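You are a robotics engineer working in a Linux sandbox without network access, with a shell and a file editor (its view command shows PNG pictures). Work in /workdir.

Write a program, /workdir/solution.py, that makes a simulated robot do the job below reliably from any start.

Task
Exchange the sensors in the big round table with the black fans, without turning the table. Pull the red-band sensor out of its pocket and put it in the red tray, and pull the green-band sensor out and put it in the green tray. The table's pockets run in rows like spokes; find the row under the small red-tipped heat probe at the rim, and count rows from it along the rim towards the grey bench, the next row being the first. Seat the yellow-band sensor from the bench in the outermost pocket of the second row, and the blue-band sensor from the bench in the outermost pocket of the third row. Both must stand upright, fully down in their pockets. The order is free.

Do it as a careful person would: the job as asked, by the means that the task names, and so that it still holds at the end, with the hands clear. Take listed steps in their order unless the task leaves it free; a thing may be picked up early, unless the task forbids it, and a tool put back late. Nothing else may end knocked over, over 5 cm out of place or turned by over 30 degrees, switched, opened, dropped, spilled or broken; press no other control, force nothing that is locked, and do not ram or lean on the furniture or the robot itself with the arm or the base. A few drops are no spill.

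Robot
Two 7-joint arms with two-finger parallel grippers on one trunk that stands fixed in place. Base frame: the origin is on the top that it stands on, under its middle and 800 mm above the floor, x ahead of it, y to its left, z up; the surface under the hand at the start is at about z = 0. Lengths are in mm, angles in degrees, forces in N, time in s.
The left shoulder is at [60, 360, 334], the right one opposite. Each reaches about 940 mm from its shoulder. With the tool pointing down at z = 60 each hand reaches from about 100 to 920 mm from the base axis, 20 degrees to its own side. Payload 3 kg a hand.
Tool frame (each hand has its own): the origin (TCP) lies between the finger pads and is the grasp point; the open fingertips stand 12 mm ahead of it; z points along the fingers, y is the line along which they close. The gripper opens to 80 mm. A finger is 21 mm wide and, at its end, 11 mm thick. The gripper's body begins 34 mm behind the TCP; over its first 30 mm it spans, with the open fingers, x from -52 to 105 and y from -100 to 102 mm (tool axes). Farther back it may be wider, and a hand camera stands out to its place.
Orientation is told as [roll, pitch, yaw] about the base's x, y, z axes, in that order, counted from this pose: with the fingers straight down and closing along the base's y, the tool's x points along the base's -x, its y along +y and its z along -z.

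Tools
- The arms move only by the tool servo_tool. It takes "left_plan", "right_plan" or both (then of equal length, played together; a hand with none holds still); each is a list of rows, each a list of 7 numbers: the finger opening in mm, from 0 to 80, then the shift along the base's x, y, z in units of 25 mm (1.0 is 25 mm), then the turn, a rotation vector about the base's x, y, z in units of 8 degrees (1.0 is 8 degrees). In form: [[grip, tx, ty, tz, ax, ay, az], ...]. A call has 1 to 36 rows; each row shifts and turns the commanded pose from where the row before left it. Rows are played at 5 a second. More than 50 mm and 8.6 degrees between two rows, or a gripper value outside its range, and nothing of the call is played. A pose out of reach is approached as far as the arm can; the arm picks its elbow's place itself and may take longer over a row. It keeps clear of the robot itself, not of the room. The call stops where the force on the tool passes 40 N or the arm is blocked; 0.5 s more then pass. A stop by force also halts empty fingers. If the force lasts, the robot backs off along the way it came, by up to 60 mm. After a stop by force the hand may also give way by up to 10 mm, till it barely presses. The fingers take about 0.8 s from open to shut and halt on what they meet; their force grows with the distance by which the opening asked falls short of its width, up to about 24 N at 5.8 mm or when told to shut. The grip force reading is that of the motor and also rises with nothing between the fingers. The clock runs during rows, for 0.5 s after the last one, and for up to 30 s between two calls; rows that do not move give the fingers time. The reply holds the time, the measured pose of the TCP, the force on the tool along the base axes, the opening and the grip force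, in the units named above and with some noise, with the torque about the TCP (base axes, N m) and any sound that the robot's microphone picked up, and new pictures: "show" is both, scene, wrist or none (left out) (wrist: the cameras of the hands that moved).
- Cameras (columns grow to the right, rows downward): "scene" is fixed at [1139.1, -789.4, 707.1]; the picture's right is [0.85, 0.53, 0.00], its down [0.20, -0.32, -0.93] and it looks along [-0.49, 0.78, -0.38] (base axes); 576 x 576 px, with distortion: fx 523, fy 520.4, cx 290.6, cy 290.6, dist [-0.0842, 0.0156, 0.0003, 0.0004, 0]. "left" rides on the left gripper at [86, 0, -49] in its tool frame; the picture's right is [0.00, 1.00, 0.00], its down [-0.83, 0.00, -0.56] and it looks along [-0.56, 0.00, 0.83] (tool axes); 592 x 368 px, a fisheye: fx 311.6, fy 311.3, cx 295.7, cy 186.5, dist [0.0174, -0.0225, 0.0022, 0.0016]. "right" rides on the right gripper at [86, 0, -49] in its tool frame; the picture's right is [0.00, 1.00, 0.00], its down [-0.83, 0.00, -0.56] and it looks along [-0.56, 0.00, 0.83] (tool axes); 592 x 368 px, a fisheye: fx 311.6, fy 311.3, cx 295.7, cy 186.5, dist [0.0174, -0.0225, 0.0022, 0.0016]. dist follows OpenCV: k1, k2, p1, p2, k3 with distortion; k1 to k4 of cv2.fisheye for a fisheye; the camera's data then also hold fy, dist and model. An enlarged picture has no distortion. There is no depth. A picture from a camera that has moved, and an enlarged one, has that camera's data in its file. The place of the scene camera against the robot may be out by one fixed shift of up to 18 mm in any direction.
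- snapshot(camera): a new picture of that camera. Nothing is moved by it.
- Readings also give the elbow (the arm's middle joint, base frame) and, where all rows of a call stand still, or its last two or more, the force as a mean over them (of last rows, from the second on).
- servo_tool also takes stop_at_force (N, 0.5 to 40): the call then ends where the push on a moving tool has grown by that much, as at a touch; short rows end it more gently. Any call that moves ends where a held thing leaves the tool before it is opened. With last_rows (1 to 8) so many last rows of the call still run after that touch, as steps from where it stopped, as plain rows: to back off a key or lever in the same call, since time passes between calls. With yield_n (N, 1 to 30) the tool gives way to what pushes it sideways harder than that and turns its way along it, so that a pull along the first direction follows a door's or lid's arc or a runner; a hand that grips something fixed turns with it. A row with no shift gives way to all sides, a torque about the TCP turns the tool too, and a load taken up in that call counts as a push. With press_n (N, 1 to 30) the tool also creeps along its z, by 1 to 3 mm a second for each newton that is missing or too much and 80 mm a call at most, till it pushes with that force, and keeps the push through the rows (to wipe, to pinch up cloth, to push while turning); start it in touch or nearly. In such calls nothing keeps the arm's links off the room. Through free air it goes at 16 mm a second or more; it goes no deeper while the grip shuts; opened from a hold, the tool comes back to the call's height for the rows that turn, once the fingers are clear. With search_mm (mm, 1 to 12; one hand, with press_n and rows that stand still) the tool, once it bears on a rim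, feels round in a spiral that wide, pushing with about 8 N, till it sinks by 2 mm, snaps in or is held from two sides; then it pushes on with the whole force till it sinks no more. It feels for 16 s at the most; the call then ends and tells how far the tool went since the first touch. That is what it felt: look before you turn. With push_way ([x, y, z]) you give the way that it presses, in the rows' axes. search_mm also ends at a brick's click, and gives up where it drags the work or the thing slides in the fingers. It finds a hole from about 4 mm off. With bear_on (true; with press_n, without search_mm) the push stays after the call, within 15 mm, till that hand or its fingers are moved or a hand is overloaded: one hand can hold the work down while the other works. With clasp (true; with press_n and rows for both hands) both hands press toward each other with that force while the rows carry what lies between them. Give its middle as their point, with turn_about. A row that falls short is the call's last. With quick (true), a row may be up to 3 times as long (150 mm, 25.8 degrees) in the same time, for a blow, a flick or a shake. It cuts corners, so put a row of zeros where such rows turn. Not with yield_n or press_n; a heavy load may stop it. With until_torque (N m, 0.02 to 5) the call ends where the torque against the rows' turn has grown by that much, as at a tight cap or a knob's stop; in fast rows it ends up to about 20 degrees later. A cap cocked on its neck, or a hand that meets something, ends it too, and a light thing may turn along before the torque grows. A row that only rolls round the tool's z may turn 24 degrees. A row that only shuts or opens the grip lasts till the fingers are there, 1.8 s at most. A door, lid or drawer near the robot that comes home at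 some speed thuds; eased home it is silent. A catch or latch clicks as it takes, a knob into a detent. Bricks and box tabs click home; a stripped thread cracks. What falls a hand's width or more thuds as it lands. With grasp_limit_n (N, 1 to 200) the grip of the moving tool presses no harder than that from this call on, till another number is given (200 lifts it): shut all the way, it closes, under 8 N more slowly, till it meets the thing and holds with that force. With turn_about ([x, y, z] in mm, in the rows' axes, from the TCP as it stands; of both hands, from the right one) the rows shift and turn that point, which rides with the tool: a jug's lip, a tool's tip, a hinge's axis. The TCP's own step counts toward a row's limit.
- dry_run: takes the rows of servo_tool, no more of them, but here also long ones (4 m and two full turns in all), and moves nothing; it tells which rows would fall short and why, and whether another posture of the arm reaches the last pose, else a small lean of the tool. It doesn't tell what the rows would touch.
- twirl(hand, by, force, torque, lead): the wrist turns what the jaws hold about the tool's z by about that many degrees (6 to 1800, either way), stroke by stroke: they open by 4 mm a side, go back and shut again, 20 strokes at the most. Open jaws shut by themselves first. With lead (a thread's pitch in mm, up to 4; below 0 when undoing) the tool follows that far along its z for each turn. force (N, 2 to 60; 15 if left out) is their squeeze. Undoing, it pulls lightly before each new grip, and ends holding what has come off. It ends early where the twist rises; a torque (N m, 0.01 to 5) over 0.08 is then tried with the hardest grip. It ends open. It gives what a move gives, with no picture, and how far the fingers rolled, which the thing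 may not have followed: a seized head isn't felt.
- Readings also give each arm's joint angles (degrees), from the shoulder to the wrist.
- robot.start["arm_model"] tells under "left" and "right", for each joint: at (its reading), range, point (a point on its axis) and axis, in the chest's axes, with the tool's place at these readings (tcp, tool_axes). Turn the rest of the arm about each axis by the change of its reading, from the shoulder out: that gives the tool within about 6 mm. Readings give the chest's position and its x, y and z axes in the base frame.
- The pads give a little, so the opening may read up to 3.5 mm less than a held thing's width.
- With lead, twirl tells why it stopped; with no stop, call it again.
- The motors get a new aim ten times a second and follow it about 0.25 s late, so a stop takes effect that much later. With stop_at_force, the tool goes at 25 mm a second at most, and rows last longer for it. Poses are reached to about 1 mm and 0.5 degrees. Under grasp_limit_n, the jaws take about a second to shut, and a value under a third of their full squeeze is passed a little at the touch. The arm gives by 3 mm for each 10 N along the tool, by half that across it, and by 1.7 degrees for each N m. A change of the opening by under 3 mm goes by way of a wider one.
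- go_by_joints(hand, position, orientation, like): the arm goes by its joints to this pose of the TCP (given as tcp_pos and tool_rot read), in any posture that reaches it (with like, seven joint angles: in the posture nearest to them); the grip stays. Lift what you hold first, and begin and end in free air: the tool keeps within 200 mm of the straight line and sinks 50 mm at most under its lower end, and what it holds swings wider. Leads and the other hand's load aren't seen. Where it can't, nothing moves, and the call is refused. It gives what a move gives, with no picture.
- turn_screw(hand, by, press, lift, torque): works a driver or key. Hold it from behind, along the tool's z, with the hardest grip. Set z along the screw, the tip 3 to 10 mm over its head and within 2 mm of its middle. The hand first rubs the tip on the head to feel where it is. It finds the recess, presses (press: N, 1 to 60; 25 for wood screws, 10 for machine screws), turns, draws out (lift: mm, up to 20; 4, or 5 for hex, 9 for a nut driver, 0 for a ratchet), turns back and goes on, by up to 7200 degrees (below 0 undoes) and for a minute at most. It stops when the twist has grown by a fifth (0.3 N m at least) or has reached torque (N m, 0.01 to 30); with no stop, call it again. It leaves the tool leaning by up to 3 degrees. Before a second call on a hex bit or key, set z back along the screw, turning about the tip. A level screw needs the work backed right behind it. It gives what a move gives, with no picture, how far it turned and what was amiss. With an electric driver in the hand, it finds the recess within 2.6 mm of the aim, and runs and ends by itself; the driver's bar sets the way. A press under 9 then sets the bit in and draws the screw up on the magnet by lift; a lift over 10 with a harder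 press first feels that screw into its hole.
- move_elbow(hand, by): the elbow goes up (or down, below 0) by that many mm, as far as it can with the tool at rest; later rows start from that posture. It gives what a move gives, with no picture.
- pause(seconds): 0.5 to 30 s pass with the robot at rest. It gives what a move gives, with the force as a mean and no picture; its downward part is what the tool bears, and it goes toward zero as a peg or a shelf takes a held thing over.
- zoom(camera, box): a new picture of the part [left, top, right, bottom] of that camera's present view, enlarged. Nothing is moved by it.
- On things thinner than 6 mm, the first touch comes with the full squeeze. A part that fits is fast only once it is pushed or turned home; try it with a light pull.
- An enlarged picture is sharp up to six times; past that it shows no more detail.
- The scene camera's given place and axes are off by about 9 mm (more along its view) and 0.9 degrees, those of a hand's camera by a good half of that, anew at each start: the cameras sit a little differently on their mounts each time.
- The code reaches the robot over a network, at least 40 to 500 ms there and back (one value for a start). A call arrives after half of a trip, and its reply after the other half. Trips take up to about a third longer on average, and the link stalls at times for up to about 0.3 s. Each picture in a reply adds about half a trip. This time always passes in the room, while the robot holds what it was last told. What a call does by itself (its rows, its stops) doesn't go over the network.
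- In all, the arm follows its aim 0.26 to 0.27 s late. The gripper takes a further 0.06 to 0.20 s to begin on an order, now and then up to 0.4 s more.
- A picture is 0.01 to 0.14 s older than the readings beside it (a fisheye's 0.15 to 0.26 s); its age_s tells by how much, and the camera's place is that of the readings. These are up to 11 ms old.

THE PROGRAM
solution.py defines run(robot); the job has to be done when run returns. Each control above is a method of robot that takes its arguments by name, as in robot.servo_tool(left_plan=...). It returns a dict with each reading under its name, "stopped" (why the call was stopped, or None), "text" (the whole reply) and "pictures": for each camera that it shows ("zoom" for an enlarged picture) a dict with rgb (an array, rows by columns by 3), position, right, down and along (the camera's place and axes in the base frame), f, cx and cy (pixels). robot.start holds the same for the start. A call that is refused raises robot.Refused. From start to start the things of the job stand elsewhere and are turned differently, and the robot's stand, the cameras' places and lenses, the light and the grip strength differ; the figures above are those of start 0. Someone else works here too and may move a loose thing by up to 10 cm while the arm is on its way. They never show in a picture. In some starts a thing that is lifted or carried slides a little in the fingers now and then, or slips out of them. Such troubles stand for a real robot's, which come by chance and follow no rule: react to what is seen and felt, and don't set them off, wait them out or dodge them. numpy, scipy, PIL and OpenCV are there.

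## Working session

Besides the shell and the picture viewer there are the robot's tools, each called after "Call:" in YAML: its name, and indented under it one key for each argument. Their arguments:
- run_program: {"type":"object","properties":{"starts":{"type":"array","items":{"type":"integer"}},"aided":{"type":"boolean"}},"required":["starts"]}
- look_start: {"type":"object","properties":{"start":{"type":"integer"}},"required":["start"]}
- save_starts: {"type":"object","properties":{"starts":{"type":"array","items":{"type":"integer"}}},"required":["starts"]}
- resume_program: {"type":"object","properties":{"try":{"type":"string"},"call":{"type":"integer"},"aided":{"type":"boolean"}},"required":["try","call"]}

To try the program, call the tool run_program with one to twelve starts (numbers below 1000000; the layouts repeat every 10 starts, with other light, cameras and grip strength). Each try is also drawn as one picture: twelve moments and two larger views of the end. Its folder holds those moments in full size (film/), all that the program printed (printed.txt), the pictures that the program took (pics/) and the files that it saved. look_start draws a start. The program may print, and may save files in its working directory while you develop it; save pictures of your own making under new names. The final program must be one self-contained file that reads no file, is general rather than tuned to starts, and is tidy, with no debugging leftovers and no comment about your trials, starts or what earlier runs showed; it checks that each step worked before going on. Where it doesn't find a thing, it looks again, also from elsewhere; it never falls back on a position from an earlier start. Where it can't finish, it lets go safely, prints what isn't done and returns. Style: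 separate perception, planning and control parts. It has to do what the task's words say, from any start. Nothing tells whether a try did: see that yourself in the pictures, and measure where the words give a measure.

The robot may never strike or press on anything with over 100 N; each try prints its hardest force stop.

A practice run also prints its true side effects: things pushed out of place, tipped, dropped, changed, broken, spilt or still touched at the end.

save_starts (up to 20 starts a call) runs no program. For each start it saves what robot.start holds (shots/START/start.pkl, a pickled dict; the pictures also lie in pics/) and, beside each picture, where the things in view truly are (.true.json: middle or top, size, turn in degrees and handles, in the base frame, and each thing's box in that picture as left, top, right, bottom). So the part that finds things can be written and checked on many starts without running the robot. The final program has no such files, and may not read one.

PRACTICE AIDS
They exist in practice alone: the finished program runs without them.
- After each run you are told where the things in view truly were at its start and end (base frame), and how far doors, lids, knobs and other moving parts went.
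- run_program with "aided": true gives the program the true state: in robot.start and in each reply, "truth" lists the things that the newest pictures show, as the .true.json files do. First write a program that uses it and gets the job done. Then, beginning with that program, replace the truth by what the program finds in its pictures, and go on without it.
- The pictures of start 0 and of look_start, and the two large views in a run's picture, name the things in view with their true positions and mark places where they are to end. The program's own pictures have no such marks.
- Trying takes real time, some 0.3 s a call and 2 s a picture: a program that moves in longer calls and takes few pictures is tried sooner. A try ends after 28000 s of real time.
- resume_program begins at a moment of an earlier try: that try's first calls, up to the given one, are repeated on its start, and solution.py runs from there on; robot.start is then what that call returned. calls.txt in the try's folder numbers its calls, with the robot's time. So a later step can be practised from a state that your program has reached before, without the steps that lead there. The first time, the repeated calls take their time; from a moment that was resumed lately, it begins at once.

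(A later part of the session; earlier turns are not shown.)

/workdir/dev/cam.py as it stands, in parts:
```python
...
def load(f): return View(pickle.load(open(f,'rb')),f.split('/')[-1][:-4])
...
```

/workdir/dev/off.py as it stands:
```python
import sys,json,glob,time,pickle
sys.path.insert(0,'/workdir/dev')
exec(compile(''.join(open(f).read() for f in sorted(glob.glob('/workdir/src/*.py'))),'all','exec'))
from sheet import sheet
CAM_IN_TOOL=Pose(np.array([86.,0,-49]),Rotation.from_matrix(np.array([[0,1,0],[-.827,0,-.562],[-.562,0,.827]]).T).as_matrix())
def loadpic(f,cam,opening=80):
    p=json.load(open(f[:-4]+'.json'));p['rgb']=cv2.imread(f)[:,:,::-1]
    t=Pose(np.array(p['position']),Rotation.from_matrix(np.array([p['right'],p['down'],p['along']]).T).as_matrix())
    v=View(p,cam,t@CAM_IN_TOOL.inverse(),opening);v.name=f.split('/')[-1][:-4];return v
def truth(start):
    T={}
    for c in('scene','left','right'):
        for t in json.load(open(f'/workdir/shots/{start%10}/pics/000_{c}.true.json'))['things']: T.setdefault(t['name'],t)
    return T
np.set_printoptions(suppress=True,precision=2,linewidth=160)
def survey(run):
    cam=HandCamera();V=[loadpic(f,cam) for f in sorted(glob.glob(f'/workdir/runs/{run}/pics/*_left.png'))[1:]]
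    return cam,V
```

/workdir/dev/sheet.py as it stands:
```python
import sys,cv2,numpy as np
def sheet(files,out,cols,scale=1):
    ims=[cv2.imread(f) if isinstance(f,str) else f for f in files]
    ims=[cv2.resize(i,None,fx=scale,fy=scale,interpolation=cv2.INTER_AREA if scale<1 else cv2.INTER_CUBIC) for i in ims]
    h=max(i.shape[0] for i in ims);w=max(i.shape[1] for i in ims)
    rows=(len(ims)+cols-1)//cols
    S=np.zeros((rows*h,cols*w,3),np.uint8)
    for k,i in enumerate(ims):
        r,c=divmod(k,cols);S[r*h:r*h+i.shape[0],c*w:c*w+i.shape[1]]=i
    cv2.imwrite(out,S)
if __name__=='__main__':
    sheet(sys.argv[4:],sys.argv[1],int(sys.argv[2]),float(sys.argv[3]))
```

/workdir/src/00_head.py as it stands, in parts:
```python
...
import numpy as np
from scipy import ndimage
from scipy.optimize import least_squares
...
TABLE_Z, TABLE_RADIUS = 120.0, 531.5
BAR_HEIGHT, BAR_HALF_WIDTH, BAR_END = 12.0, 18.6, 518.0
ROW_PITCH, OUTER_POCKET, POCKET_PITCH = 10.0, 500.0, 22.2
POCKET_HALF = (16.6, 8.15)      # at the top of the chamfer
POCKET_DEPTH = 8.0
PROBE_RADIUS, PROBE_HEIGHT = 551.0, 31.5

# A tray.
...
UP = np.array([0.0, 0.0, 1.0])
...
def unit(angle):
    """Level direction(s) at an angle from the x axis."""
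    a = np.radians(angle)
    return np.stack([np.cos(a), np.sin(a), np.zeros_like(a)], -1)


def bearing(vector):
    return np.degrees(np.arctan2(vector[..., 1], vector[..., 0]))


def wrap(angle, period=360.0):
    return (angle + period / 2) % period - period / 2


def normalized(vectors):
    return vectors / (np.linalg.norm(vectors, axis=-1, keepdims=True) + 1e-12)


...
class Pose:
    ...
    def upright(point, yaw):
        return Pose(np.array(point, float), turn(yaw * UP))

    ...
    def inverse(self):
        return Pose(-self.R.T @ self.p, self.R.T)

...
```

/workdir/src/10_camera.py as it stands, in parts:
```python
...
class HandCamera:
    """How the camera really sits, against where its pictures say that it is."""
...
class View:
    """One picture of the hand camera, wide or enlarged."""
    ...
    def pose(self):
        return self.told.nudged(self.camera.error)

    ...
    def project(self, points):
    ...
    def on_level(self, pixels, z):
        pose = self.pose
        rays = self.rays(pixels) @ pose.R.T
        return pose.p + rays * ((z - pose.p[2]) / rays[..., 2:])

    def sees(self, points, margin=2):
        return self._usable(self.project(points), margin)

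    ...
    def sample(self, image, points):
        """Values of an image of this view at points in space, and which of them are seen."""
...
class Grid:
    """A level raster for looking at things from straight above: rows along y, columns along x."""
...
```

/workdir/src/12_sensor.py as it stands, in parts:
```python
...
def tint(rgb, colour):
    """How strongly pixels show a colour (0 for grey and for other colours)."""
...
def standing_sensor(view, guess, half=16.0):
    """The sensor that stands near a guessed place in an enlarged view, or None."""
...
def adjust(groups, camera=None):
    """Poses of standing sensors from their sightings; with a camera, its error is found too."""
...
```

Call:
run_program:
  starts: [23,26,28,29]

```text
start 23: the program ran to its end; ended at 108 s after 58 calls; force stops 0; side effects: none; picture: runs/007_start23/film.png
truly, at the start (base frame, mm): red-band sensor middle [961.0, 354.0, 142.0], turned -41.0 degrees; red sorting tray middle [443.0, 214.0, 15.0], turned -166.0 degrees; green-band sensor middle [820.0, 571.0, 142.0], turned -70.0 degrees; green sorting tray middle [120.0, 127.0, 15.0], turned -159.0 degrees; yellow-band sensor middle [367.0, 550.0, 18.0], turned 54.0 degrees; fifth outer pocket top [901.0, 417.0, 124.0], turned -142.0 degrees; blue-band sensor middle [536.0, 491.0, 18.0], turned 95.0 degrees; fourth outer pocket top [853.0, 490.0, 124.0], turned -152.0 degrees; main switch middle [518.0, 20.0, 65.0], turned to 90.0 degrees (shut 0.0, open 90.0); fan switch middle [518.0, -45.0, 65.0], turned to 0.0 degrees (shut 0.0, open 120.0); belt switch middle [518.0, -113.0, 65.0], turned to 0.0 degrees (shut -50.0, open 50.0); table direction switch middle [518.0, -180.0, 65.0],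 turned to 0.0 degrees (shut 0.0, open 90.0); pocket bar middle [315.0, 420.0, 6.0], turned -90.0 degrees; reset button middle [579.0, -185.0, 57.0], slid to -0.0 (shut 0.0, open 4.0); pocket bar middle [245.0, 420.0, 6.0], turned -90.0 degrees; bench scale middle [335.0, -35.0, 9.0], turned -90.0 degrees
truly, at the end (base frame, mm): red-band sensor middle [961.0, 354.0, 142.0], turned -41.0 degrees; red sorting tray middle [443.0, 214.0, 15.0], turned -166.0 degrees; green-band sensor middle [820.0, 571.0, 142.0], turned -70.0 degrees; green sorting tray middle [120.0, 127.0, 15.0], turned -159.0 degrees; yellow-band sensor middle [367.0, 550.0, 18.0], turned 54.0 degrees; fifth outer pocket top [901.0, 417.0, 124.0], turned -142.0 degrees; blue-band sensor middle [536.0, 491.0, 18.0], turned 95.0 degrees; fourth outer pocket top [853.0, 490.0, 124.0], turned -152.0 degrees; fan impeller middle [974.0, 500.0, 209.0], turned to 0.0 degrees (shut 0.0, open 360.0); round fan middle [974.0, 500.0, 203.0], turned -158.0 degrees; tester contact arm middle [442.0, -342.0, 99.0], turned to 150.0 degrees (shut 0.0, open 150.0); fan impeller middle [913.0, 668.0, 209.0], turned to -0.0 degrees (shut 0.0, open 360.0); round fan middle [913.0, 668.0, 203.0], turned -170.0 degrees; fan impeller middle [1110.0, 389.0, 209.0], turned to 0.0 degrees (shut 0.0, open 360.0); test button middle [442.0, -478.0, 42.0], slid to -0.0 (shut 0.0, open 4.0); round fan middle [1110.0, 389.0, 203.0], turned -175.0 degrees
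truly, parts that move: main switch turns from 0 (shut) to 90 (open) degrees: 90 at the start, 90 to 90 on the way, 90 at the end; fan switch turns from 0 (shut) to 120 (open) degrees: 0 at the start, 0 to 0 on the way, 0 at the end; belt switch turns from -50 (shut) to 50 (open) degrees: 0 at the start, 0 to 0 on the way, 0 at the end; table direction switch turns from 0 (shut) to 90 (open) degrees: 0 at the start, 0 to 0 on the way, 0 at the end; reset button slides from 0 (shut) to 4 (open) mm: -0 at the start, -0 to -0 on the way, -0 at the end; tester contact arm turns from 0 (shut) to 150 (open) degrees: 150 at the start, 150 to 150 on the way, 150 at the end; test button slides from 0 (shut) to 4 (open) mm: -0 at the start, -0 to -0 on the way, -0 at the end; home button slides from 0 (shut) to 4 (open) mm: -0 at the start, -0 to -0 on the way, -0 at the end

start 26: the program ran to its end; ended at 81 s after 57 calls; force stops 0; side effects: none; picture: runs/007_start26/film.png
truly, at the start (base frame, mm): red-band sensor middle [961.0, 204.0, 142.0], turned -41.0 degrees; red sorting tray middle [479.0, 17.0, 15.0], turned -128.0 degrees; green-band sensor middle [819.0, 421.0, 142.0], turned -70.0 degrees; green sorting tray middle [427.0, 177.0, 15.0], turned -52.0 degrees; yellow-band sensor middle [523.0, 247.0, 18.0], turned 100.0 degrees; fifth outer pocket top [901.0, 267.0, 124.0], turned -142.0 degrees; blue-band sensor middle [582.0, 242.0, 18.0], turned -21.0 degrees; fourth outer pocket top [853.0, 340.0, 124.0], turned -152.0 degrees; main switch middle [518.0, -130.0, 65.0], turned to 90.0 degrees (shut 0.0, open 90.0); fan switch middle [518.0, -195.0, 65.0], turned to 0.0 degrees (shut 0.0, open 120.0); work carrier middle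 [560.0, 692.0, 93.0], turned -155.0 degrees; pocket bar middle [315.0, 270.0, 6.0], turned -90.0 degrees; belt switch middle [518.0, -263.0, 65.0], turned to 0.0 degrees (shut -50.0, open 50.0); pocket bar middle [245.0, 270.0, 6.0], turned -90.0 degrees
truly, at the end (base frame, mm): red-band sensor middle [961.0, 204.0, 142.0], turned -41.0 degrees; red sorting tray middle [479.0, 17.0, 15.0], turned -128.0 degrees; green-band sensor middle [819.0, 421.0, 142.0], turned -70.0 degrees; green sorting tray middle [427.0, 177.0, 15.0], turned -52.0 degrees; yellow-band sensor middle [523.0, 247.0, 18.0], turned 100.0 degrees; fifth outer pocket top [901.0, 267.0, 124.0], turned -142.0 degrees; blue-band sensor middle [582.0, 242.0, 18.0], turned -21.0 degrees; fourth outer pocket top [853.0, 340.0, 124.0], turned -152.0 degrees; fan impeller middle [913.0, 518.0, 209.0], turned to -0.0 degrees (shut 0.0, open 360.0); round fan middle [913.0, 518.0, 203.0], turned -170.0 degrees; fan impeller middle [974.0, 350.0, 209.0], turned to 0.0 degrees (shut 0.0, open 360.0); round fan middle [974.0, 350.0, 203.0], turned -158.0 degrees; tester contact arm middle [442.0, -492.0, 99.0], turned to 150.0 degrees (shut 0.0, open 150.0); home button middle [518.0, -433.0, 57.0], slid to -0.0 (shut 0.0, open 4.0); index button middle [518.0, -387.0, 57.0], slid to -0.0 (shut 0.0, open 4.0); table direction switch middle [518.0, -330.0, 65.0], turned to 0.0 degrees (shut 0.0, open 90.0)
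truly, parts that move: main switch turns from 0 (shut) to 90 (open) degrees: 90 at the start, 90 to 90 on the way, 90 at the end; fan switch turns from 0 (shut) to 120 (open) degrees: 0 at the start, 0 to 0 on the way, 0 at the end; belt switch turns from -50 (shut) to 50 (open) degrees: 0 at the start, 0 to 0 on the way, 0 at the end; home button slides from 0 (shut) to 4 (open) mm: -0 at the start, -0 to -0 on the way, -0 at the end; index button slides from 0 (shut) to 4 (open) mm: -0 at the start, -0 to -0 on the way, -0 at the end; table direction switch turns from 0 (shut) to 90 (open) degrees: 0 at the start, 0 to 0 on the way, 0 at the end; emergency stop button slides from 0 (shut) to 8 (open) mm: 0 at the start, 0 to 0 on the way, 0 at the end; reset button slides from 0 (shut) to 4 (open) mm: -0 at the start, -0 to -0 on the way, -0 at the end

start 28: the program ran to its end; ended at 105 s after 61 calls; force stops 0; side effects: none; picture: runs/007_start28/film.png
truly, at the start (base frame, mm): red-band sensor middle [911.0, 304.0, 142.0], turned -41.0 degrees; red sorting tray middle [489.0, 159.0, 15.0], turned 135.0 degrees; green-band sensor middle [770.0, 521.0, 142.0], turned -70.0 degrees; green sorting tray middle [289.0, 191.0, 15.0], turned 93.0 degrees; yellow-band sensor middle [535.0, 408.0, 18.0], turned -83.0 degrees; fifth outer pocket top [851.0, 367.0, 124.0], turned -142.0 degrees; blue-band sensor middle [565.0, 333.0, 18.0], turned 143.0 degrees; fourth outer pocket top [803.0, 440.0, 124.0], turned -152.0 degrees; main switch middle [468.0, -30.0, 65.0], turned to 90.0 degrees (shut 0.0, open 90.0); fan switch middle [468.0, -95.0, 65.0], turned to 0.0 degrees (shut 0.0, open 120.0); belt switch middle [468.0, -163.0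, 65.0], turned to 0.0 degrees (shut -50.0, open 50.0); table direction switch middle [468.0, -230.0, 65.0], turned to 0.0 degrees (shut 0.0, open 90.0); reset button middle [529.0, -235.0, 57.0], slid to -0.0 (shut 0.0, open 4.0); bench scale middle [285.0, -85.0, 9.0], turned -90.0 degrees; work carrier middle [510.0, 791.0, 93.0], turned -155.0 degrees; index button middle [468.0, -287.0, 57.0], slid to -0.0 (shut 0.0, open 4.0)
truly, at the end (base frame, mm): red-band sensor middle [911.0, 304.0, 142.0], turned -41.0 degrees; red sorting tray middle [489.0, 159.0, 15.0], turned 135.0 degrees; green-band sensor middle [770.0, 521.0, 142.0], turned -70.0 degrees; green sorting tray middle [289.0, 191.0, 15.0], turned 93.0 degrees; yellow-band sensor middle [535.0, 408.0, 18.0], turned -83.0 degrees; fifth outer pocket top [851.0, 367.0, 124.0], turned -142.0 degrees; blue-band sensor middle [565.0, 333.0, 18.0], turned 143.0 degrees; fourth outer pocket top [803.0, 440.0, 124.0], turned -152.0 degrees; fan impeller middle [924.0, 450.0, 209.0], turned to 0.0 degrees (shut 0.0, open 360.0); round fan middle [924.0, 450.0, 203.0], turned -158.0 degrees; fan impeller middle [863.0, 618.0, 209.0], turned to -0.0 degrees (shut 0.0, open 360.0); round fan middle [863.0, 618.0, 203.0], turned -170.0 degrees; tester contact arm middle [392.0, -392.0, 99.0], turned to 150.0 degrees (shut 0.0, open 150.0); fan impeller middle [1060.0, 339.0, 209.0], turned to 0.0 degrees (shut 0.0, open 360.0); round fan middle [1060.0, 339.0, 203.0], turned -175.0 degrees; home button middle [468.0, -333.0, 57.0], slid to -0.0 (shut 0.0, open 4.0)
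truly, parts that move: main switch turns from 0 (shut) to 90 (open) degrees: 90 at the start, 90 to 90 on the way, 90 at the end; fan switch turns from 0 (shut) to 120 (open) degrees: 0 at the start, 0 to 0 on the way, 0 at the end; belt switch turns from -50 (shut) to 50 (open) degrees: 0 at the start, 0 to 0 on the way, 0 at the end; table direction switch turns from 0 (shut) to 90 (open) degrees: 0 at the start, 0 to 0 on the way, 0 at the end; reset button slides from 0 (shut) to 4 (open) mm: -0 at the start, -0 to -0 on the way, -0 at the end; index button slides from 0 (shut) to 4 (open) mm: -0 at the start, -0 to -0 on the way, -0 at the end; tester contact arm turns from 0 (shut) to 150 (open) degrees: 150 at the start, 150 to 150 on the way, 150 at the end; home button slides from 0 (shut) to 4 (open) mm: -0 at the start, -0 to -0 on the way, -0 at the end

start 29: the program ran to its end; ended at 97 s after 56 calls; force stops 0; side effects: none; picture: runs/007_start29/film.png
truly, at the start (base frame, mm): red-band sensor middle [938.0, 266.0, 138.0], turned -127.0 degrees; red sorting tray middle [619.0, 201.0, 15.0], turned 106.0 degrees; green-band sensor middle [820.0, 471.0, 142.0], turned -70.0 degrees; green sorting tray middle [376.0, 113.0, 15.0], turned -88.0 degrees; yellow-band sensor middle [415.0, 250.0, 18.0], turned 138.0 degrees; fifth outer pocket top [901.0, 317.0, 124.0], turned -142.0 degrees; blue-band sensor middle [396.0, 289.0, 18.0], turned -17.0 degrees; fourth outer pocket top [853.0, 390.0, 124.0], turned -152.0 degrees; main switch middle [518.0, -80.0, 65.0], turned to 90.0 degrees (shut 0.0, open 90.0); fan switch middle [518.0, -145.0, 65.0], turned to 0.0 degrees (shut 0.0, open 120.0); belt switch middle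 [518.0, -213.0, 65.0], turned to 0.0 degrees (shut -50.0, open 50.0); work carrier middle [560.0, 741.0, 93.0], turned -155.0 degrees; table direction switch middle [518.0, -280.0, 65.0], turned to 0.0 degrees (shut 0.0, open 90.0); reset button middle [579.0, -285.0, 57.0], slid to -0.0 (shut 0.0, open 4.0); pocket bar middle [315.0, 320.0, 6.0], turned -90.0 degrees
truly, at the end (base frame, mm): red-band sensor middle [938.0, 266.0, 138.0], turned -127.0 degrees; red sorting tray middle [619.0, 201.0, 15.0], turned 106.0 degrees; green-band sensor middle [820.0, 471.0, 142.0], turned -70.0 degrees; green sorting tray middle [376.0, 113.0, 15.0], turned -88.0 degrees; yellow-band sensor middle [415.0, 250.0, 18.0], turned 138.0 degrees; fifth outer pocket top [901.0, 317.0, 124.0], turned -142.0 degrees; blue-band sensor middle [396.0, 289.0, 18.0], turned -17.0 degrees; fourth outer pocket top [853.0, 390.0, 124.0], turned -152.0 degrees; fan impeller middle [974.0, 400.0, 209.0], turned to 0.0 degrees (shut 0.0, open 360.0); round fan middle [974.0, 400.0, 203.0], turned -158.0 degrees; fan impeller middle [913.0, 568.0, 209.0], turned to -0.0 degrees (shut 0.0, open 360.0); round fan middle [913.0, 568.0, 203.0], turned -170.0 degrees; tester contact arm middle [442.0, -442.0, 99.0], turned to 150.0 degrees (shut 0.0, open 150.0); home button middle [518.0, -383.0, 57.0], slid to -0.0 (shut 0.0, open 4.0); index button middle [518.0, -337.0, 57.0], slid to -0.0 (shut 0.0, open 4.0); work carrier middle [279.0, -370.0, 37.0], turned -90.0 degrees
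truly, parts that move: main switch turns from 0 (shut) to 90 (open) degrees: 90 at the start, 90 to 90 on the way, 90 at the end; fan switch turns from 0 (shut) to 120 (open) degrees: 0 at the start, 0 to 0 on the way, 0 at the end; belt switch turns from -50 (shut) to 50 (open) degrees: 0 at the start, 0 to 0 on the way, 0 at the end; table direction switch turns from 0 (shut) to 90 (open) degrees: 0 at the start, 0 to 0 on the way, 0 at the end; reset button slides from 0 (shut) to 4 (open) mm: -0 at the start, -0 to -0 on the way, -0 at the end; tester contact arm turns from 0 (shut) to 150 (open) degrees: 150 at the start, 150 to 150 on the way, 150 at the end; home button slides from 0 (shut) to 4 (open) mm: -0 at the start, -0 to -0 on the way, -0 at the end; index button slides from 0 (shut) to 4 (open) mm: -0 at the start, -0 to -0 on the way, -0 at the end
```

```bash
cd /workdir && tail -n 28 runs/007_start29/log.txt | cut -c1-170; for s in 23 26 28; do tail -n 9 runs/007_start$s/log.txt | head -5; done; python dev/sheet.py dev/a.png 3 0.85 $(ls runs/007_start29/pics/*_left.png | tail -12)
```

```text
     0.53 [396.3  298.59   0.  ] ('blue', array([397.56, 296.7 ,   8.68]), 162.6, np.float64(1.0))
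     0.45 [415.3  258.59   0.  ] ('yellow', array([416.35, 257.8 ,   8.63]), 137.7, np.float64(1.0))
(430, 470, 330) (-175, -10, 0) [ -17.  -34.    0.  154.    3.   50. -194.] [ 2.68 -0.09 -2.6   0.04 -2.16 -0.    1.57] dt 6.9 dq 51.0 [-0.4  0.4  0. ] None
     0.56 [395.62 294.92   0.  ] ('blue', array([397.12, 297.16,   6.59]), 162.7, np.float64(1.0))
     0.42 [415.62 254.92   0.  ] ('yellow', array([415.81, 257.81,   6.04]), 137.8, np.float64(1.0))
(600, 450, 300) (10, 30, 180) [ -10.   -7.    0.  143.   -1.   13. -179.] [-1.97 -0.1   2.    0.12  0.14 -0.01 -0.12] dt 5.2 dq 36.0 [-0.3 -0.3 -0.1] None
(560, 130, 300) (-20, 30, 180) [  24.   -6.    0.  143.   -9.   14. -168.] [-4.74 -0.1   4.9   0.16  1.09 -0.16 -0.53] dt 4.3 dq 35.0 [-0.2 -0.1  0.3] None
     0.51 [414.8  261.85   0.  ] ('yellow', array([418.56, 257.27,   9.54]), 137.8, np.float64(1.0))
     0.32 [395.8  301.85   0.  ] None
(800, 240, 300) (20, 45, 180) [  10.   25.    0.  101.  -58.   24. -103.] [-0.06 -0.03  0.2  -0.05  0.05  0.28 -0.14] dt 6.0 dq 66.0 [-0.2  0.3 -0.5] None
     0.78 [935.37 273.21 124.  ] ('red', array([933.26, 272.05, 127.63]), 53.4, np.float64(1.0))
     0.61 [815.37 487.21 124.  ] ('green', array([815.34, 477.04, 133.27]), 109.5, np.float64(1.0))
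(780, 380, 300) (15, 40, 180) [  -4.   20.    0.  111.  -36.   13. -136.] [-0.8   0.07  1.   -0.31 -0.52  0.53  0.41] dt 7.2 dq 33.0 [ 0.4 -0.8  0. ] None
     0.68 [816.66 481.61 124.  ] ('green', array([816.43, 477.89, 132.67]), 109.7, np.float64(1.0))
     0.45 [936.66 271.61 124.  ] ('red', array([934.23, 272.63, 127.36]), 53.3, np.float64(1.0))
none (740, 520, 310)
(780, 400, 300) (25, -5, 0) [-4. 38.  0. 68.  2. 79. 21.] [ 1.76  0.36 -2.7  -0.53  1.55  0.51 -1.04] dt 8.5 dq 156.0 [0.2 0.3 0. ] None
     0.68 [822.66 463.78 124.  ] ('green', array([818.56, 461.56, 130.69]), 109.7, np.float64(1.0))
     0.64 [939.66 253.78 124.  ] ('red', array([936.15, 255.7 , 127.31]), 53.0, np.float64(1.0))
[ 7.09  0.81  7.77  0.14  0.23 -0.14] 0.04161368684572979 [0.06 0.06 0.16 0.01 0.01 0.01]
red 3 [937.26 265.05 119.93] 53.4
green 3 [818.81 470.59 123.9 ] 109.8
yellow 6 [414.24 249.27  -0.32] 138.0
blue 5 [395.21 288.22  -0.53] 162.8
settle (array([ 0. ,  0. , -0.6]), array([-0.04,  0.31, -0.51]))
settle (array([ 0.4, -0.1,  1. ]), array([ 0.13, -0.05,  0.29]))
settle (array([-0.1,  0.7,  0.3]), array([ 0.09,  0.04, -0.01]))
settle (array([ 0.6, -0.1,  0.1]), array([ 0.09,  0.04, -0.31]))
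[ 3.27 -2.06 -5.92 -0.23 -0.05 -0.53] 0.03810990753111221 [0.08 0.27 0.11 0.04 0.01 0.01]
red 2 [961.59 354.34 124.63] 138.9
green 2 [820.11 571.37 125.01] 110.1
yellow 5 [367.77 550.77   0.25] 53.6
blue 5 [536.71 491.6    0.01] 95.1
[-2.14  3.97 -0.59  0.14 -0.25 -0.17] 0.05373343473046329 [0.05 0.05 0.1  0.01 0.01 0.  ]
red 2 [962.1  203.66 124.35] 139.0
green 3 [820.23 421.   124.17] 109.9
yellow 5 [523.82 246.62  -0.02] 100.4
blue 7 [582.92 241.66  -0.16] 159.2
[-3.07 -0.55  2.74  0.1   0.39  0.42] 0.03076051416259653 [0.11 0.08 0.08 0.01 0.02 0.01]
red 3 [911.86 302.97 124.49] 139.1
green 1 [769.64 520.2  124.48] 109.9
yellow 5 [535.68 407.04   0.14] 97.2
blue 5 [565.69 331.99   0.11] 142.6
```

View /workdir/dev/a.png

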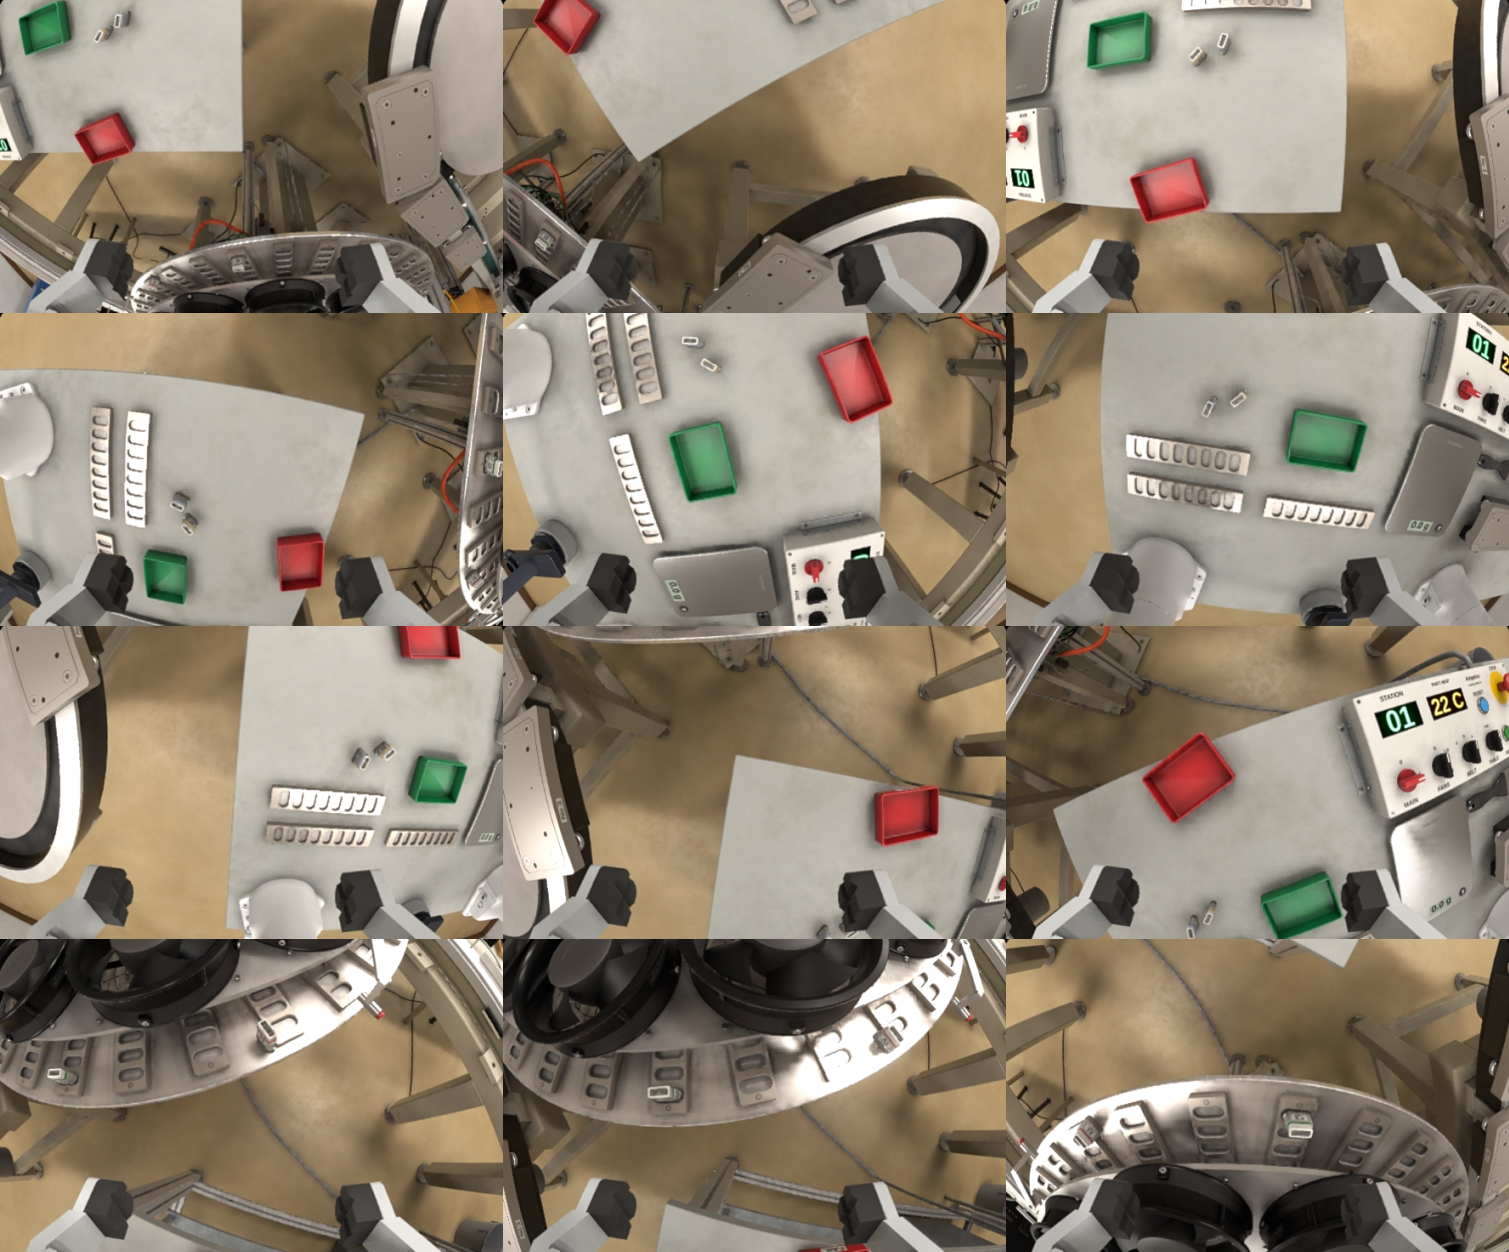

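```bash
cd /workdir && cat > src/14_table.py <<'E'


def edge_field(views, grid, z, blur, faint):
    """Edges on a level, as complex numbers with twice the angle of their normal, averaged over views."""
    points = grid.at(z)
    total, count = np.zeros(points.shape[:2], complex), np.zeros(points.shape[:2])
    for view in views:
        grey, seen = view.sample(view.grey, points)
        seen &= view.steepness(points) > 0.55
        along_y, along_x = np.gradient(cv2.GaussianBlur(np.log(grey + 10), (0, 0), blur / grid.step), grid.step)
        slope = along_x + 1j * along_y
        seen = ndimage.minimum_filter(seen, 5)
        total += seen * slope ** 2 / (np.abs(slope) ** 2 + faint ** 2)
        count += seen
    return total / np.maximum(count, 1)


class Outline:
    """Points and normals of a flat figure, in complex numbers."""

    def __init__(self, pieces):
        self.points = np.concatenate([np.broadcast_arrays(*piece)[0] for piece in pieces])
        self.normals = np.concatenate([np.broadcast_arrays(*piece)[1] for piece in pieces])

    def match(self, field, grid, xy, yaw):
        """How well the edges fit the figure, for arrays of places and yaws."""
        rotor = np.exp(1j * np.radians(yaw))[..., None]
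        points = (xy[..., 0] + 1j * xy[..., 1])[..., None] + rotor * self.points
        cells = grid.cells(np.stack([points.real.ravel(), points.imag.ravel()], -1))
        edges = ndimage.map_coordinates(field, cells, order=1).reshape(points.shape)
        return (edges * np.conj(rotor * self.normals) ** 2).real.mean(-1)


def bar_outline(pockets, inset=0.0):
    """The outer end of a row's bar, with the origin in its outermost pocket and x pointing outward."""
    wide, narrow = POCKET_HALF[0] - inset, POCKET_HALF[1] - inset
    end = BAR_END - OUTER_POCKET
    arc = np.exp(1j * np.radians(np.arange(10, 180, 10)))
    pieces = [(end + 1j * np.linspace(-15, 15, 16), 1)]
    for side in (1, -1):
        pieces.append((np.linspace(-20, end - 3, 18) + 1j * side * BAR_HALF_WIDTH, 1j))
        for middle in -POCKET_PITCH * np.arange(pockets):
            pieces.append((middle + side * narrow + 1j * np.linspace(-1, 1, 12) * (wide - narrow), 1))
            pieces.append((middle + side * (1j * (wide - narrow) + narrow * arc), arc))
    return Outline(pieces)


def climb(score, start, steps, rounds):
    """Find the top of a score of arrays of parameters, with finer and finer rasters."""
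    best, steps = np.array(start, float), np.array(steps, float)
    raster = np.array(list(itertools.product(range(-2, 3), repeat=len(best))))
    for _ in range(rounds):
        trials = best + raster * steps
        scores = score(trials)
        best, steps = trials[scores.argmax()], steps / 2
    return best, float(scores.max())


@dataclass
class Table:
    centre: np.ndarray
    probe_row: float   # bearing of the row under the probe

    def at(self, row, radius, height):
        return self.centre + radius * unit(row) + height * UP

    def pocket(self, row):
        """The pose of a sensor that is seated in a row's outermost pocket."""
        return Pose.upright(self.at(row, OUTER_POCKET, BAR_HEIGHT - POCKET_DEPTH), row + 90)

    def row_towards(self, point, count):
        """The row so many rows from the probe, along the rim towards a point."""
        return self.probe_row + count * ROW_PITCH * np.sign(wrap(bearing(point - self.centre) - self.probe_row))


def find_table(views):
    """The round table and its probe, or None."""
    eyes = np.array([view.pose.p for view in views])
    grid = Grid(eyes.min(0) - 300, eyes.max(0) + 300, 2.0)
    ring = Grid.around(np.zeros(2), TABLE_RADIUS + 4.5, 2.0).xy @ [1, 1j]
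    ring = np.exp(-((np.abs(ring) - TABLE_RADIUS) / 2) ** 2 - 2j * np.angle(ring))
    votes = signal.fftconvolve(edge_field(views, grid, TABLE_Z, 1.5, 0.03), ring).real
    centre = grid.low + grid.step * (np.array(np.unravel_index(votes.argmax(), votes.shape))[::-1] - len(ring) // 2)

    grid = Grid(eyes.min(0) - 300, eyes.max(0) + 300, 1.0)
    field, outline = edge_field(views, grid, TABLE_Z + BAR_HEIGHT, 0.8, 0.03), bar_outline(2, 0.6)
    nearest = bearing(eyes.mean(0)[:2] - centre)
    pivot = centre + OUTER_POCKET * unit(nearest)[:2]

    def rows_of(trials):
        """Trials: shift of the nearest part of the table, turn about that part, and offset of the rows."""
        middle = pivot + trials[:, :2] - OUTER_POCKET * unit(nearest + trials[:, 2])[:, :2]
        return middle, (nearest + trials[:, 2] + trials[:, 3])[:, None] + ROW_PITCH * np.arange(-3, 4)

    def score(trials):
        middle, rows = rows_of(trials)
        return outline.match(field, grid, middle[:, None] + OUTER_POCKET * unit(rows)[..., :2], rows).mean(1)

    offsets = np.arange(-ROW_PITCH / 2, ROW_PITCH / 2, 0.1)
    offset = offsets[score(np.outer(offsets, [0, 0, 0, 1])).argmax()]
    best, fit = climb(lambda trials: score(np.c_[trials, np.full(len(trials), offset)]), [0, 0, 0], [1.5, 1.5, 0.5], 5)
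    middle, rows = rows_of(np.r_[best, offset][None])
    table = Table(np.r_[middle[0], TABLE_Z], rows[0, 0])
    rows = table.probe_row + np.arange(0, 360, ROW_PITCH)
    redness = np.array([probe_redness(views, table, row) for row in rows])
    table.probe_row = wrap(rows[redness.argmax()])
    table.dbg = fit, np.sort(redness)[-3:]
    return table if fit > 0.1 and redness.max() > max(0.2, 2 * np.sort(redness)[-2]) else None


def probe_redness(views, table, row):
    """How red the place of a probe's tip over a row looks in most of the views that show it."""
    tip = table.at(row, PROBE_RADIUS, PROBE_HEIGHT)
    around = Grid.around(tip, 8, 1.0).at(tip[2])
    reds = [np.percentile(tint(view.sample(view.rgb, around)[0], "red"), 90)
            for view in views if view.sees(tip, 6) and view.steepness(tip) > 0.4]
    return float(np.median(reds)) if len(reds) > 1 else 0.0


def find_pocket(view, expected):
    """The seat in a pocket near the expected one in an enlarged view, or None."""
    grid = Grid.around(expected.p, 42, 0.15)
    field = edge_field([view], grid, expected.p[2] + POCKET_DEPTH, 0.25, 0.03)
    outline = bar_outline(2)

    def score(trials):
        return outline.match(field, grid, expected.p[:2] + trials[:, :2], expected.yaw - 90 + trials[:, 2])

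    trials = np.c_[Grid.around(np.zeros(2), 4, 0.25).xy.reshape(-1, 2), np.zeros(33 * 33)]
    best, fit = climb(score, trials[score(trials).argmax()], [0.15, 0.15, 0.5], 3)
    print(best, fit)
    return Pose.upright(expected.p + [*best[:2], 0], expected.yaw + best[2]) if fit > 0.2 else None
E
python - <<'E'
import re
p='/workdir/src/10_camera.py';s=open(p).read()
s=s.replace('''    def sees(self, points''','''    def steepness(self, points):
        """1 for points straight below the camera, 0 for points level with it."""
        return normalized(self.pose.p - points)[..., 2]

    def sees(self, points''')
open(p,'w').write(s)
p='/workdir/src/00_head.py';s=open(p).read()
s=s.replace("from scipy import ndimage","from scipy import ndimage, signal");open(p,'w').write(s)
p='/workdir/dev/off.py';s=open(p).read()
s=s.replace("    return cam,V","    import os\n    if os.path.exists(f'/workdir/runs/{run}/err.npy'): cam.error=np.load(f'/workdir/runs/{run}/err.npy')\n    return cam,V");open(p,'w').write(s)
E
cat > dev/t10.py <<'E'
exec(open('dev/off.py').read())
for run in sorted(glob.glob('runs/007*'))+sorted(glob.glob('runs/005*')):
    run=run[5:];cam,V=survey(run);T=truth(int(run.split('start')[1]))
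    t=time.time();tb=find_table(V[-3:])
    if tb is None: print(run,None);continue
    g=[tb.pocket(tb.row_towards(np.array([400,200,0]),k)) for k in(2,3)]
    print(run,tb.centre,round(tb.probe_row,2),tb.dbg,g[0].p-T['fifth outer pocket']['top'],g[1].p-T['fourth outer pocket']['top'],round(time.time()-t,1))
E
python dev/t10.py
```

```text
007_start23 [1295.81  726.75  120.  ] -121.93 (0.4419279268571898, array([0.  , 0.  , 0.65])) [1.19 1.43 0.  ] [1.63 1.46 0.  ] 1.4
007_start26 [1298.05  571.55  120.  ] -122.5 (0.4772332823125388, array([0.  , 0.  , 0.49])) [0.37 0.18 0.  ] [1.54 0.69 0.  ] 0.7
007_start28 [1245.72  674.65  120.  ] -121.99 (0.46083634233990883, array([0.  , 0.  , 0.66])) [ 0.78 -0.26  0.  ] [ 1.3  -0.18  0.  ] 0.8
007_start29 [1296.86  618.83  120.  ] -122.72 (0.44562658339099187, array([0.  , 0.  , 0.54])) [-2. -1.  0.] [-0.54 -0.31  0.  ] 0.9
005_start10 [1300.1   665.76  120.  ] -122.78 (0.38261876074249773, array([0.  , 0.  , 0.33])) [ 0.92 -3.65  0.  ] [ 2.46 -2.92  0.  ] 1.3
005_start14 [1300.59  678.84  120.  ] -122.28 (0.35885066110212677, array([0.  , 0.  , 0.49])) [4.1  5.93 0.  ] [4.98 6.25 0.  ] 1.0
005_start16 None
005_start19 [1299.65  620.76  120.  ] -123.03 (0.15278543279676687, array([0.  , 0.  , 0.43])) [-0.84  3.08  0.  ] [1.01 4.02 0.  ] 1.1
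005_start3 [1300.36  716.46  120.  ] -122.89 (0.26375385260284595, array([0.  , 0.  , 0.33])) [ 0.65 -2.25  0.  ] [ 2.31 -1.43  0.  ] 1.0
005_start7 [1294.02  722.73  120.  ] -122.22 (0.4432139063943584, array([0.  , 0.  , 0.48])) [-2.17 -0.58  0.  ] [-1.36 -0.3   0.  ] 0.8
```

```bash
cd /workdir && cat >> dev/off.py <<'E'
def loadpkl(f,cam,opening=80):
    p=pickle.load(open(f,'rb'))
    t=Pose(np.array(p['position']),Rotation.from_matrix(np.array([p['right'],p['down'],p['along']]).T).as_matrix())
    return View(p,cam,t@CAM_IN_TOOL.inverse(),opening)
def draw(v,pts,col=(0,255,255),im=None,r=1):
    im=v.rgb[:,:,::-1].copy() if im is None else im
    for p in v.project(pts).reshape(-1,2): cv2.circle(im,(int(round(p[0])),int(round(p[1]))),r,col,-1)
    return im
E
cat > dev/t11.py <<'E'
exec(open('dev/off.py').read())
cam=HandCamera()
S=[]
for n,z in(('r0z',124),('r1z',124),('r2z',124),('y0z',0),('y1z',0),('s3z',124)):
    v=loadpkl(f'runs/004_start5/{n}.pkl',cam,46);g=v.on_level(v.size/2,z+27)-27*UP
    s=standing_sensor(v,g);print(n,s and (s.colour,s.pose.p,s.pose.yaw));S.append(s)
P,sc,d=adjust([[s for s in S[:3] if s],S[3:5],S[5:]],cam);print(cam.error,sc,d,[p.p for p in P])
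ims=[]
for n in('s0z','s1z','s3z'):
    v=loadpkl(f'runs/004_start5/{n}.pkl',cam,26 if n!='s3z' else 44)
    t=time.time();p=find_pocket(v,Pose.upright([852.5,340.3,124],-151.7+90));print(time.time()-t,p and(p.p,p.yaw))
    if p is None: continue
    o=bar_outline(2);pts=o.points*np.exp(1j*np.radians(p.yaw-90))
    ims.append(draw(v,p.p+np.c_[pts.real,pts.imag,0*pts.real+8]))
sheet(ims,'dev/a.png',3,0.9)
E
python dev/t11.py
```

```text
r0z ('red', array([963.26, 204.95, 130.  ]), 138.55094572464856)
r1z ('red', array([962.98, 204.94, 129.43]), 138.619079436951)
r2z ('red', array([963.19, 205.  , 129.51]), 138.58820172295415)
y0z ('blue', array([442.86, 235.27,   3.98]), 25.952280494234618)
y1z ('blue', array([443.07, 234.37,   2.58]), 26.137508026270293)
s3z ('blue', array([856.26, 340.79, 128.9 ]), 117.47124350441142)
[ -1.17  -3.54 -15.76  -0.45  -0.05  -0.2 ] 0.03962196995787303 [ 6.66  7.19 10.77  0.06  0.07  0.25] [array([958.67, 204.19, 144.19]), array([442.13, 233.93,  19.8 ]), array([855.09, 341.59, 144.87])]
[ 3.83  0.22 -0.5 ] 0.4453101626250787
0.27416396141052246 (array([856.33, 340.53, 124.  ]), -62.19999999999999)
[-0.71  3.61 -0.25] 0.36091479753878125
0.24220514297485352 (array([851.79, 343.91, 124.  ]), -61.94999999999999)
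[ 3.71  0.58 -0.38] 0.5656740436412842
0.18734121322631836 (array([856.21, 340.88, 124.  ]), -62.074999999999996)
```

View /workdir/dev/a.png

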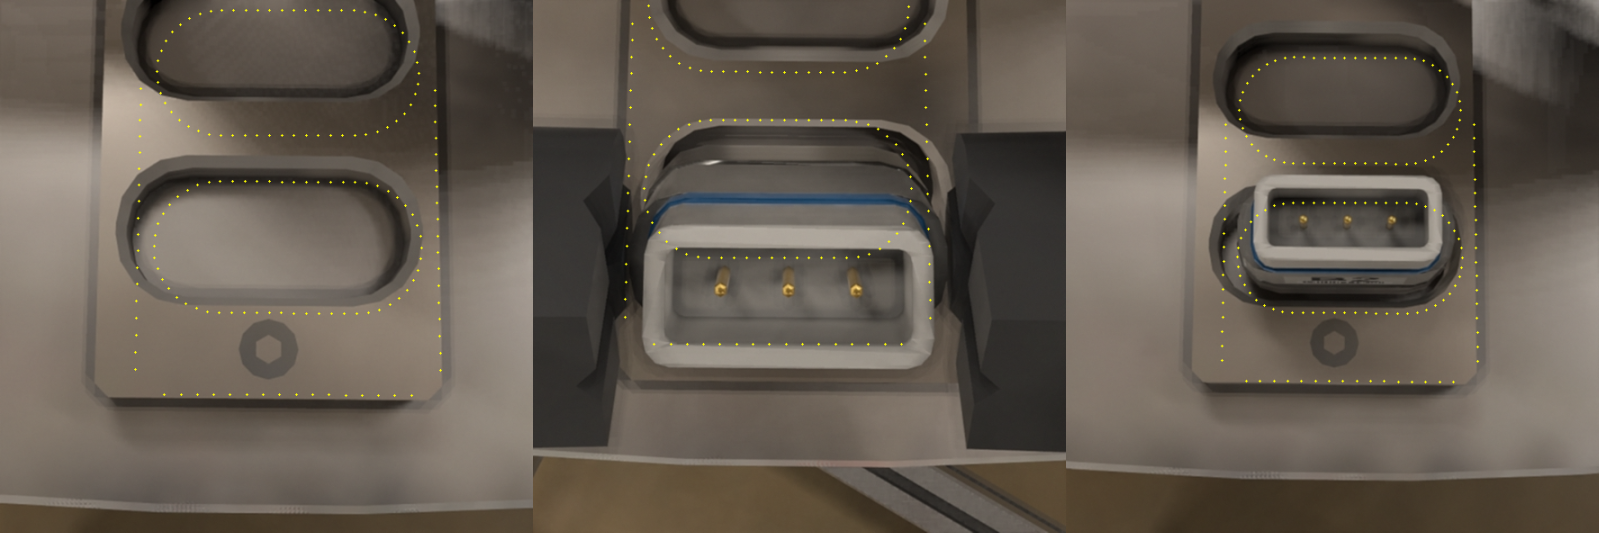

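```bash
cd /workdir && python - <<'E'
p='/workdir/src/14_table.py';s=open(p).read()
s=s.replace('''        along_y, along_x = np.gradient(cv2.GaussianBlur(np.log(grey + 10), (0, 0), blur / grid.step), grid.step)
        slope = along_x + 1j * along_y
''','''        fine, coarse = (cv2.GaussianBlur(np.log(grey + 10), (0, 0), k * blur / grid.step) for k in (1, 4))
        along_y, along_x = np.gradient(fine - coarse, grid.step)
        slope = along_x + 1j * along_y
''')
s=s.replace('''    def match(self, field, grid, xy, yaw):
        """How well the edges fit the figure, for arrays of places and yaws."""
        rotor = np.exp(1j * np.radians(yaw))[..., None]
        points = (xy[..., 0] + 1j * xy[..., 1])[..., None] + rotor * self.points
''','''    def match(self, field, grid, xy, yaw, scale=1.0):
        """How well the edges fit the figure, for arrays of places, yaws and scales."""
        rotor = np.exp(1j * np.radians(yaw))[..., None]
        points = (xy[..., 0] + 1j * xy[..., 1])[..., None] + rotor * np.asarray(scale)[..., None] * self.points
''')
s=s.replace('''    pieces = [(end + 1j * np.linspace(-15, 15, 16), 1)]
''','''    circle = np.r_[arc, -arc]
    pieces = [(end + 1j * np.linspace(-15, 15, 16), 1), (SCREW_PLACE - OUTER_POCKET + SCREW_RADIUS * circle, circle)]
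''')
i=s.index('def find_pocket')
s=s[:i]+'''def find_pocket(view, expected):
    """The seat in a pocket near the expected one in an enlarged view, or None."""
    grid = Grid.around(expected.p, 42, 0.15)
    top = expected.p + POCKET_DEPTH * UP
    field, outline = edge_field([view], grid, top[2], 0.2, 0.08), bar_outline(2)

    def score(trials):
        return outline.match(field, grid, top[:2] + trials[:, :2], expected.yaw - 90 + trials[:, 2], trials[:, 3])

    shifts = np.arange(-5, 5.1, 0.33)
    trials = np.array(list(itertools.product(shifts, shifts, (-1, 0, 1), np.arange(0.97, 1.04, 0.02))))
    best, fit = climb(score, trials[score(trials).argmax()], [0.15, 0.15, 0.4, 0.006], 3)
    top = view.pose.p + (top + [*best[:2], 0] - view.pose.p) / best[3]
    print(best, fit)
    return Pose.upright(top - POCKET_DEPTH * UP, expected.yaw + best[2]) if fit > 0.2 else None
'''
open(p,'w').write(s)
p='/workdir/src/00_head.py';s=open(p).read()
s=s.replace("POCKET_DEPTH = 8.0\n","POCKET_DEPTH = 8.0\nSCREW_PLACE, SCREW_RADIUS = 512.8, 3.15\n");open(p,'w').write(s)
p='/workdir/dev/t11.py';s=open(p).read()
s=s.replace("ims=[]","ims=[];cam.error=np.array([0,-3,4.5,0,0,0.])");open(p,'w').write(s)
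E
python dev/t11.py | tail -6; python dev/t10.py
```

```text
[ 5.16  3.07 -0.8   0.97] 0.4191466363688453
1.8324089050292969 (array([858.06, 343.52, 120.21]), -62.49999999999999)
[-1.99  1.97 -0.2   1.01] 0.31626467219229787
0.6305108070373535 (array([850.78, 342.39, 125.28]), -61.89999999999999)
[ 5.28  3.18 -1.1   0.98] 0.4791722328184267
0.5714657306671143 (array([858.22, 343.69, 119.67]), -62.79999999999999)
007_start23 [1294.2   728.39  120.  ] -121.68 (0.3482010245639922, array([0.  , 0.  , 0.65])) [0.93 1.35 0.  ] [1.05 1.18 0.  ] 1.2
007_start26 [1298.33  569.92  120.  ] -122.68 (0.4032509638243203, array([0.  , 0.  , 0.47])) [-0.32 -0.18  0.  ] [1.09 0.48 0.  ] 0.9
007_start28 [1246.35  673.09  120.  ] -122.18 (0.37264651339509386, array([0.  , 0.  , 0.67])) [ 0.4  -0.52  0.  ] [ 1.15 -0.28  0.  ] 0.9
007_start29 [1296.99  618.6   120.  ] -122.76 (0.3677456106821914, array([0.  , 0.  , 0.54])) [-2.08 -0.96  0.  ] [-0.57 -0.23  0.  ] 1.1
005_start10 [1299.01  666.79  120.  ] -122.63 (0.27174671486573115, array([0.  , 0.  , 0.32])) [ 0.66 -3.71  0.  ] [ 1.99 -3.1   0.  ] 1.8
005_start14 [1300.88  677.98  120.  ] -122.51 (0.25026880572163346, array([0. , 0. , 0.4])) [3.17 6.63 0.  ] [4.35 7.15 0.  ] 1.1
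005_start16 None
005_start19 [1299.04  616.31  120.  ] -122.78 (0.14066849250020158, array([0.  , 0.  , 0.28])) [-0.1  -3.15  0.  ] [ 1.43 -2.42  0.  ] 1.3
005_start3 [1297.31  724.78  120.  ] -122.13 (0.22261156780619676, array([0.  , 0.  , 0.51])) [1.63 0.82 0.  ] [2.32 1.02 0.  ] 0.9
005_start7 [1293.07  723.47  120.  ] -122.1 (0.34292486320514437, array([0.  , 0.  , 0.49])) [-2.45 -0.7   0.  ] [-1.79 -0.53  0.  ] 1.5
```

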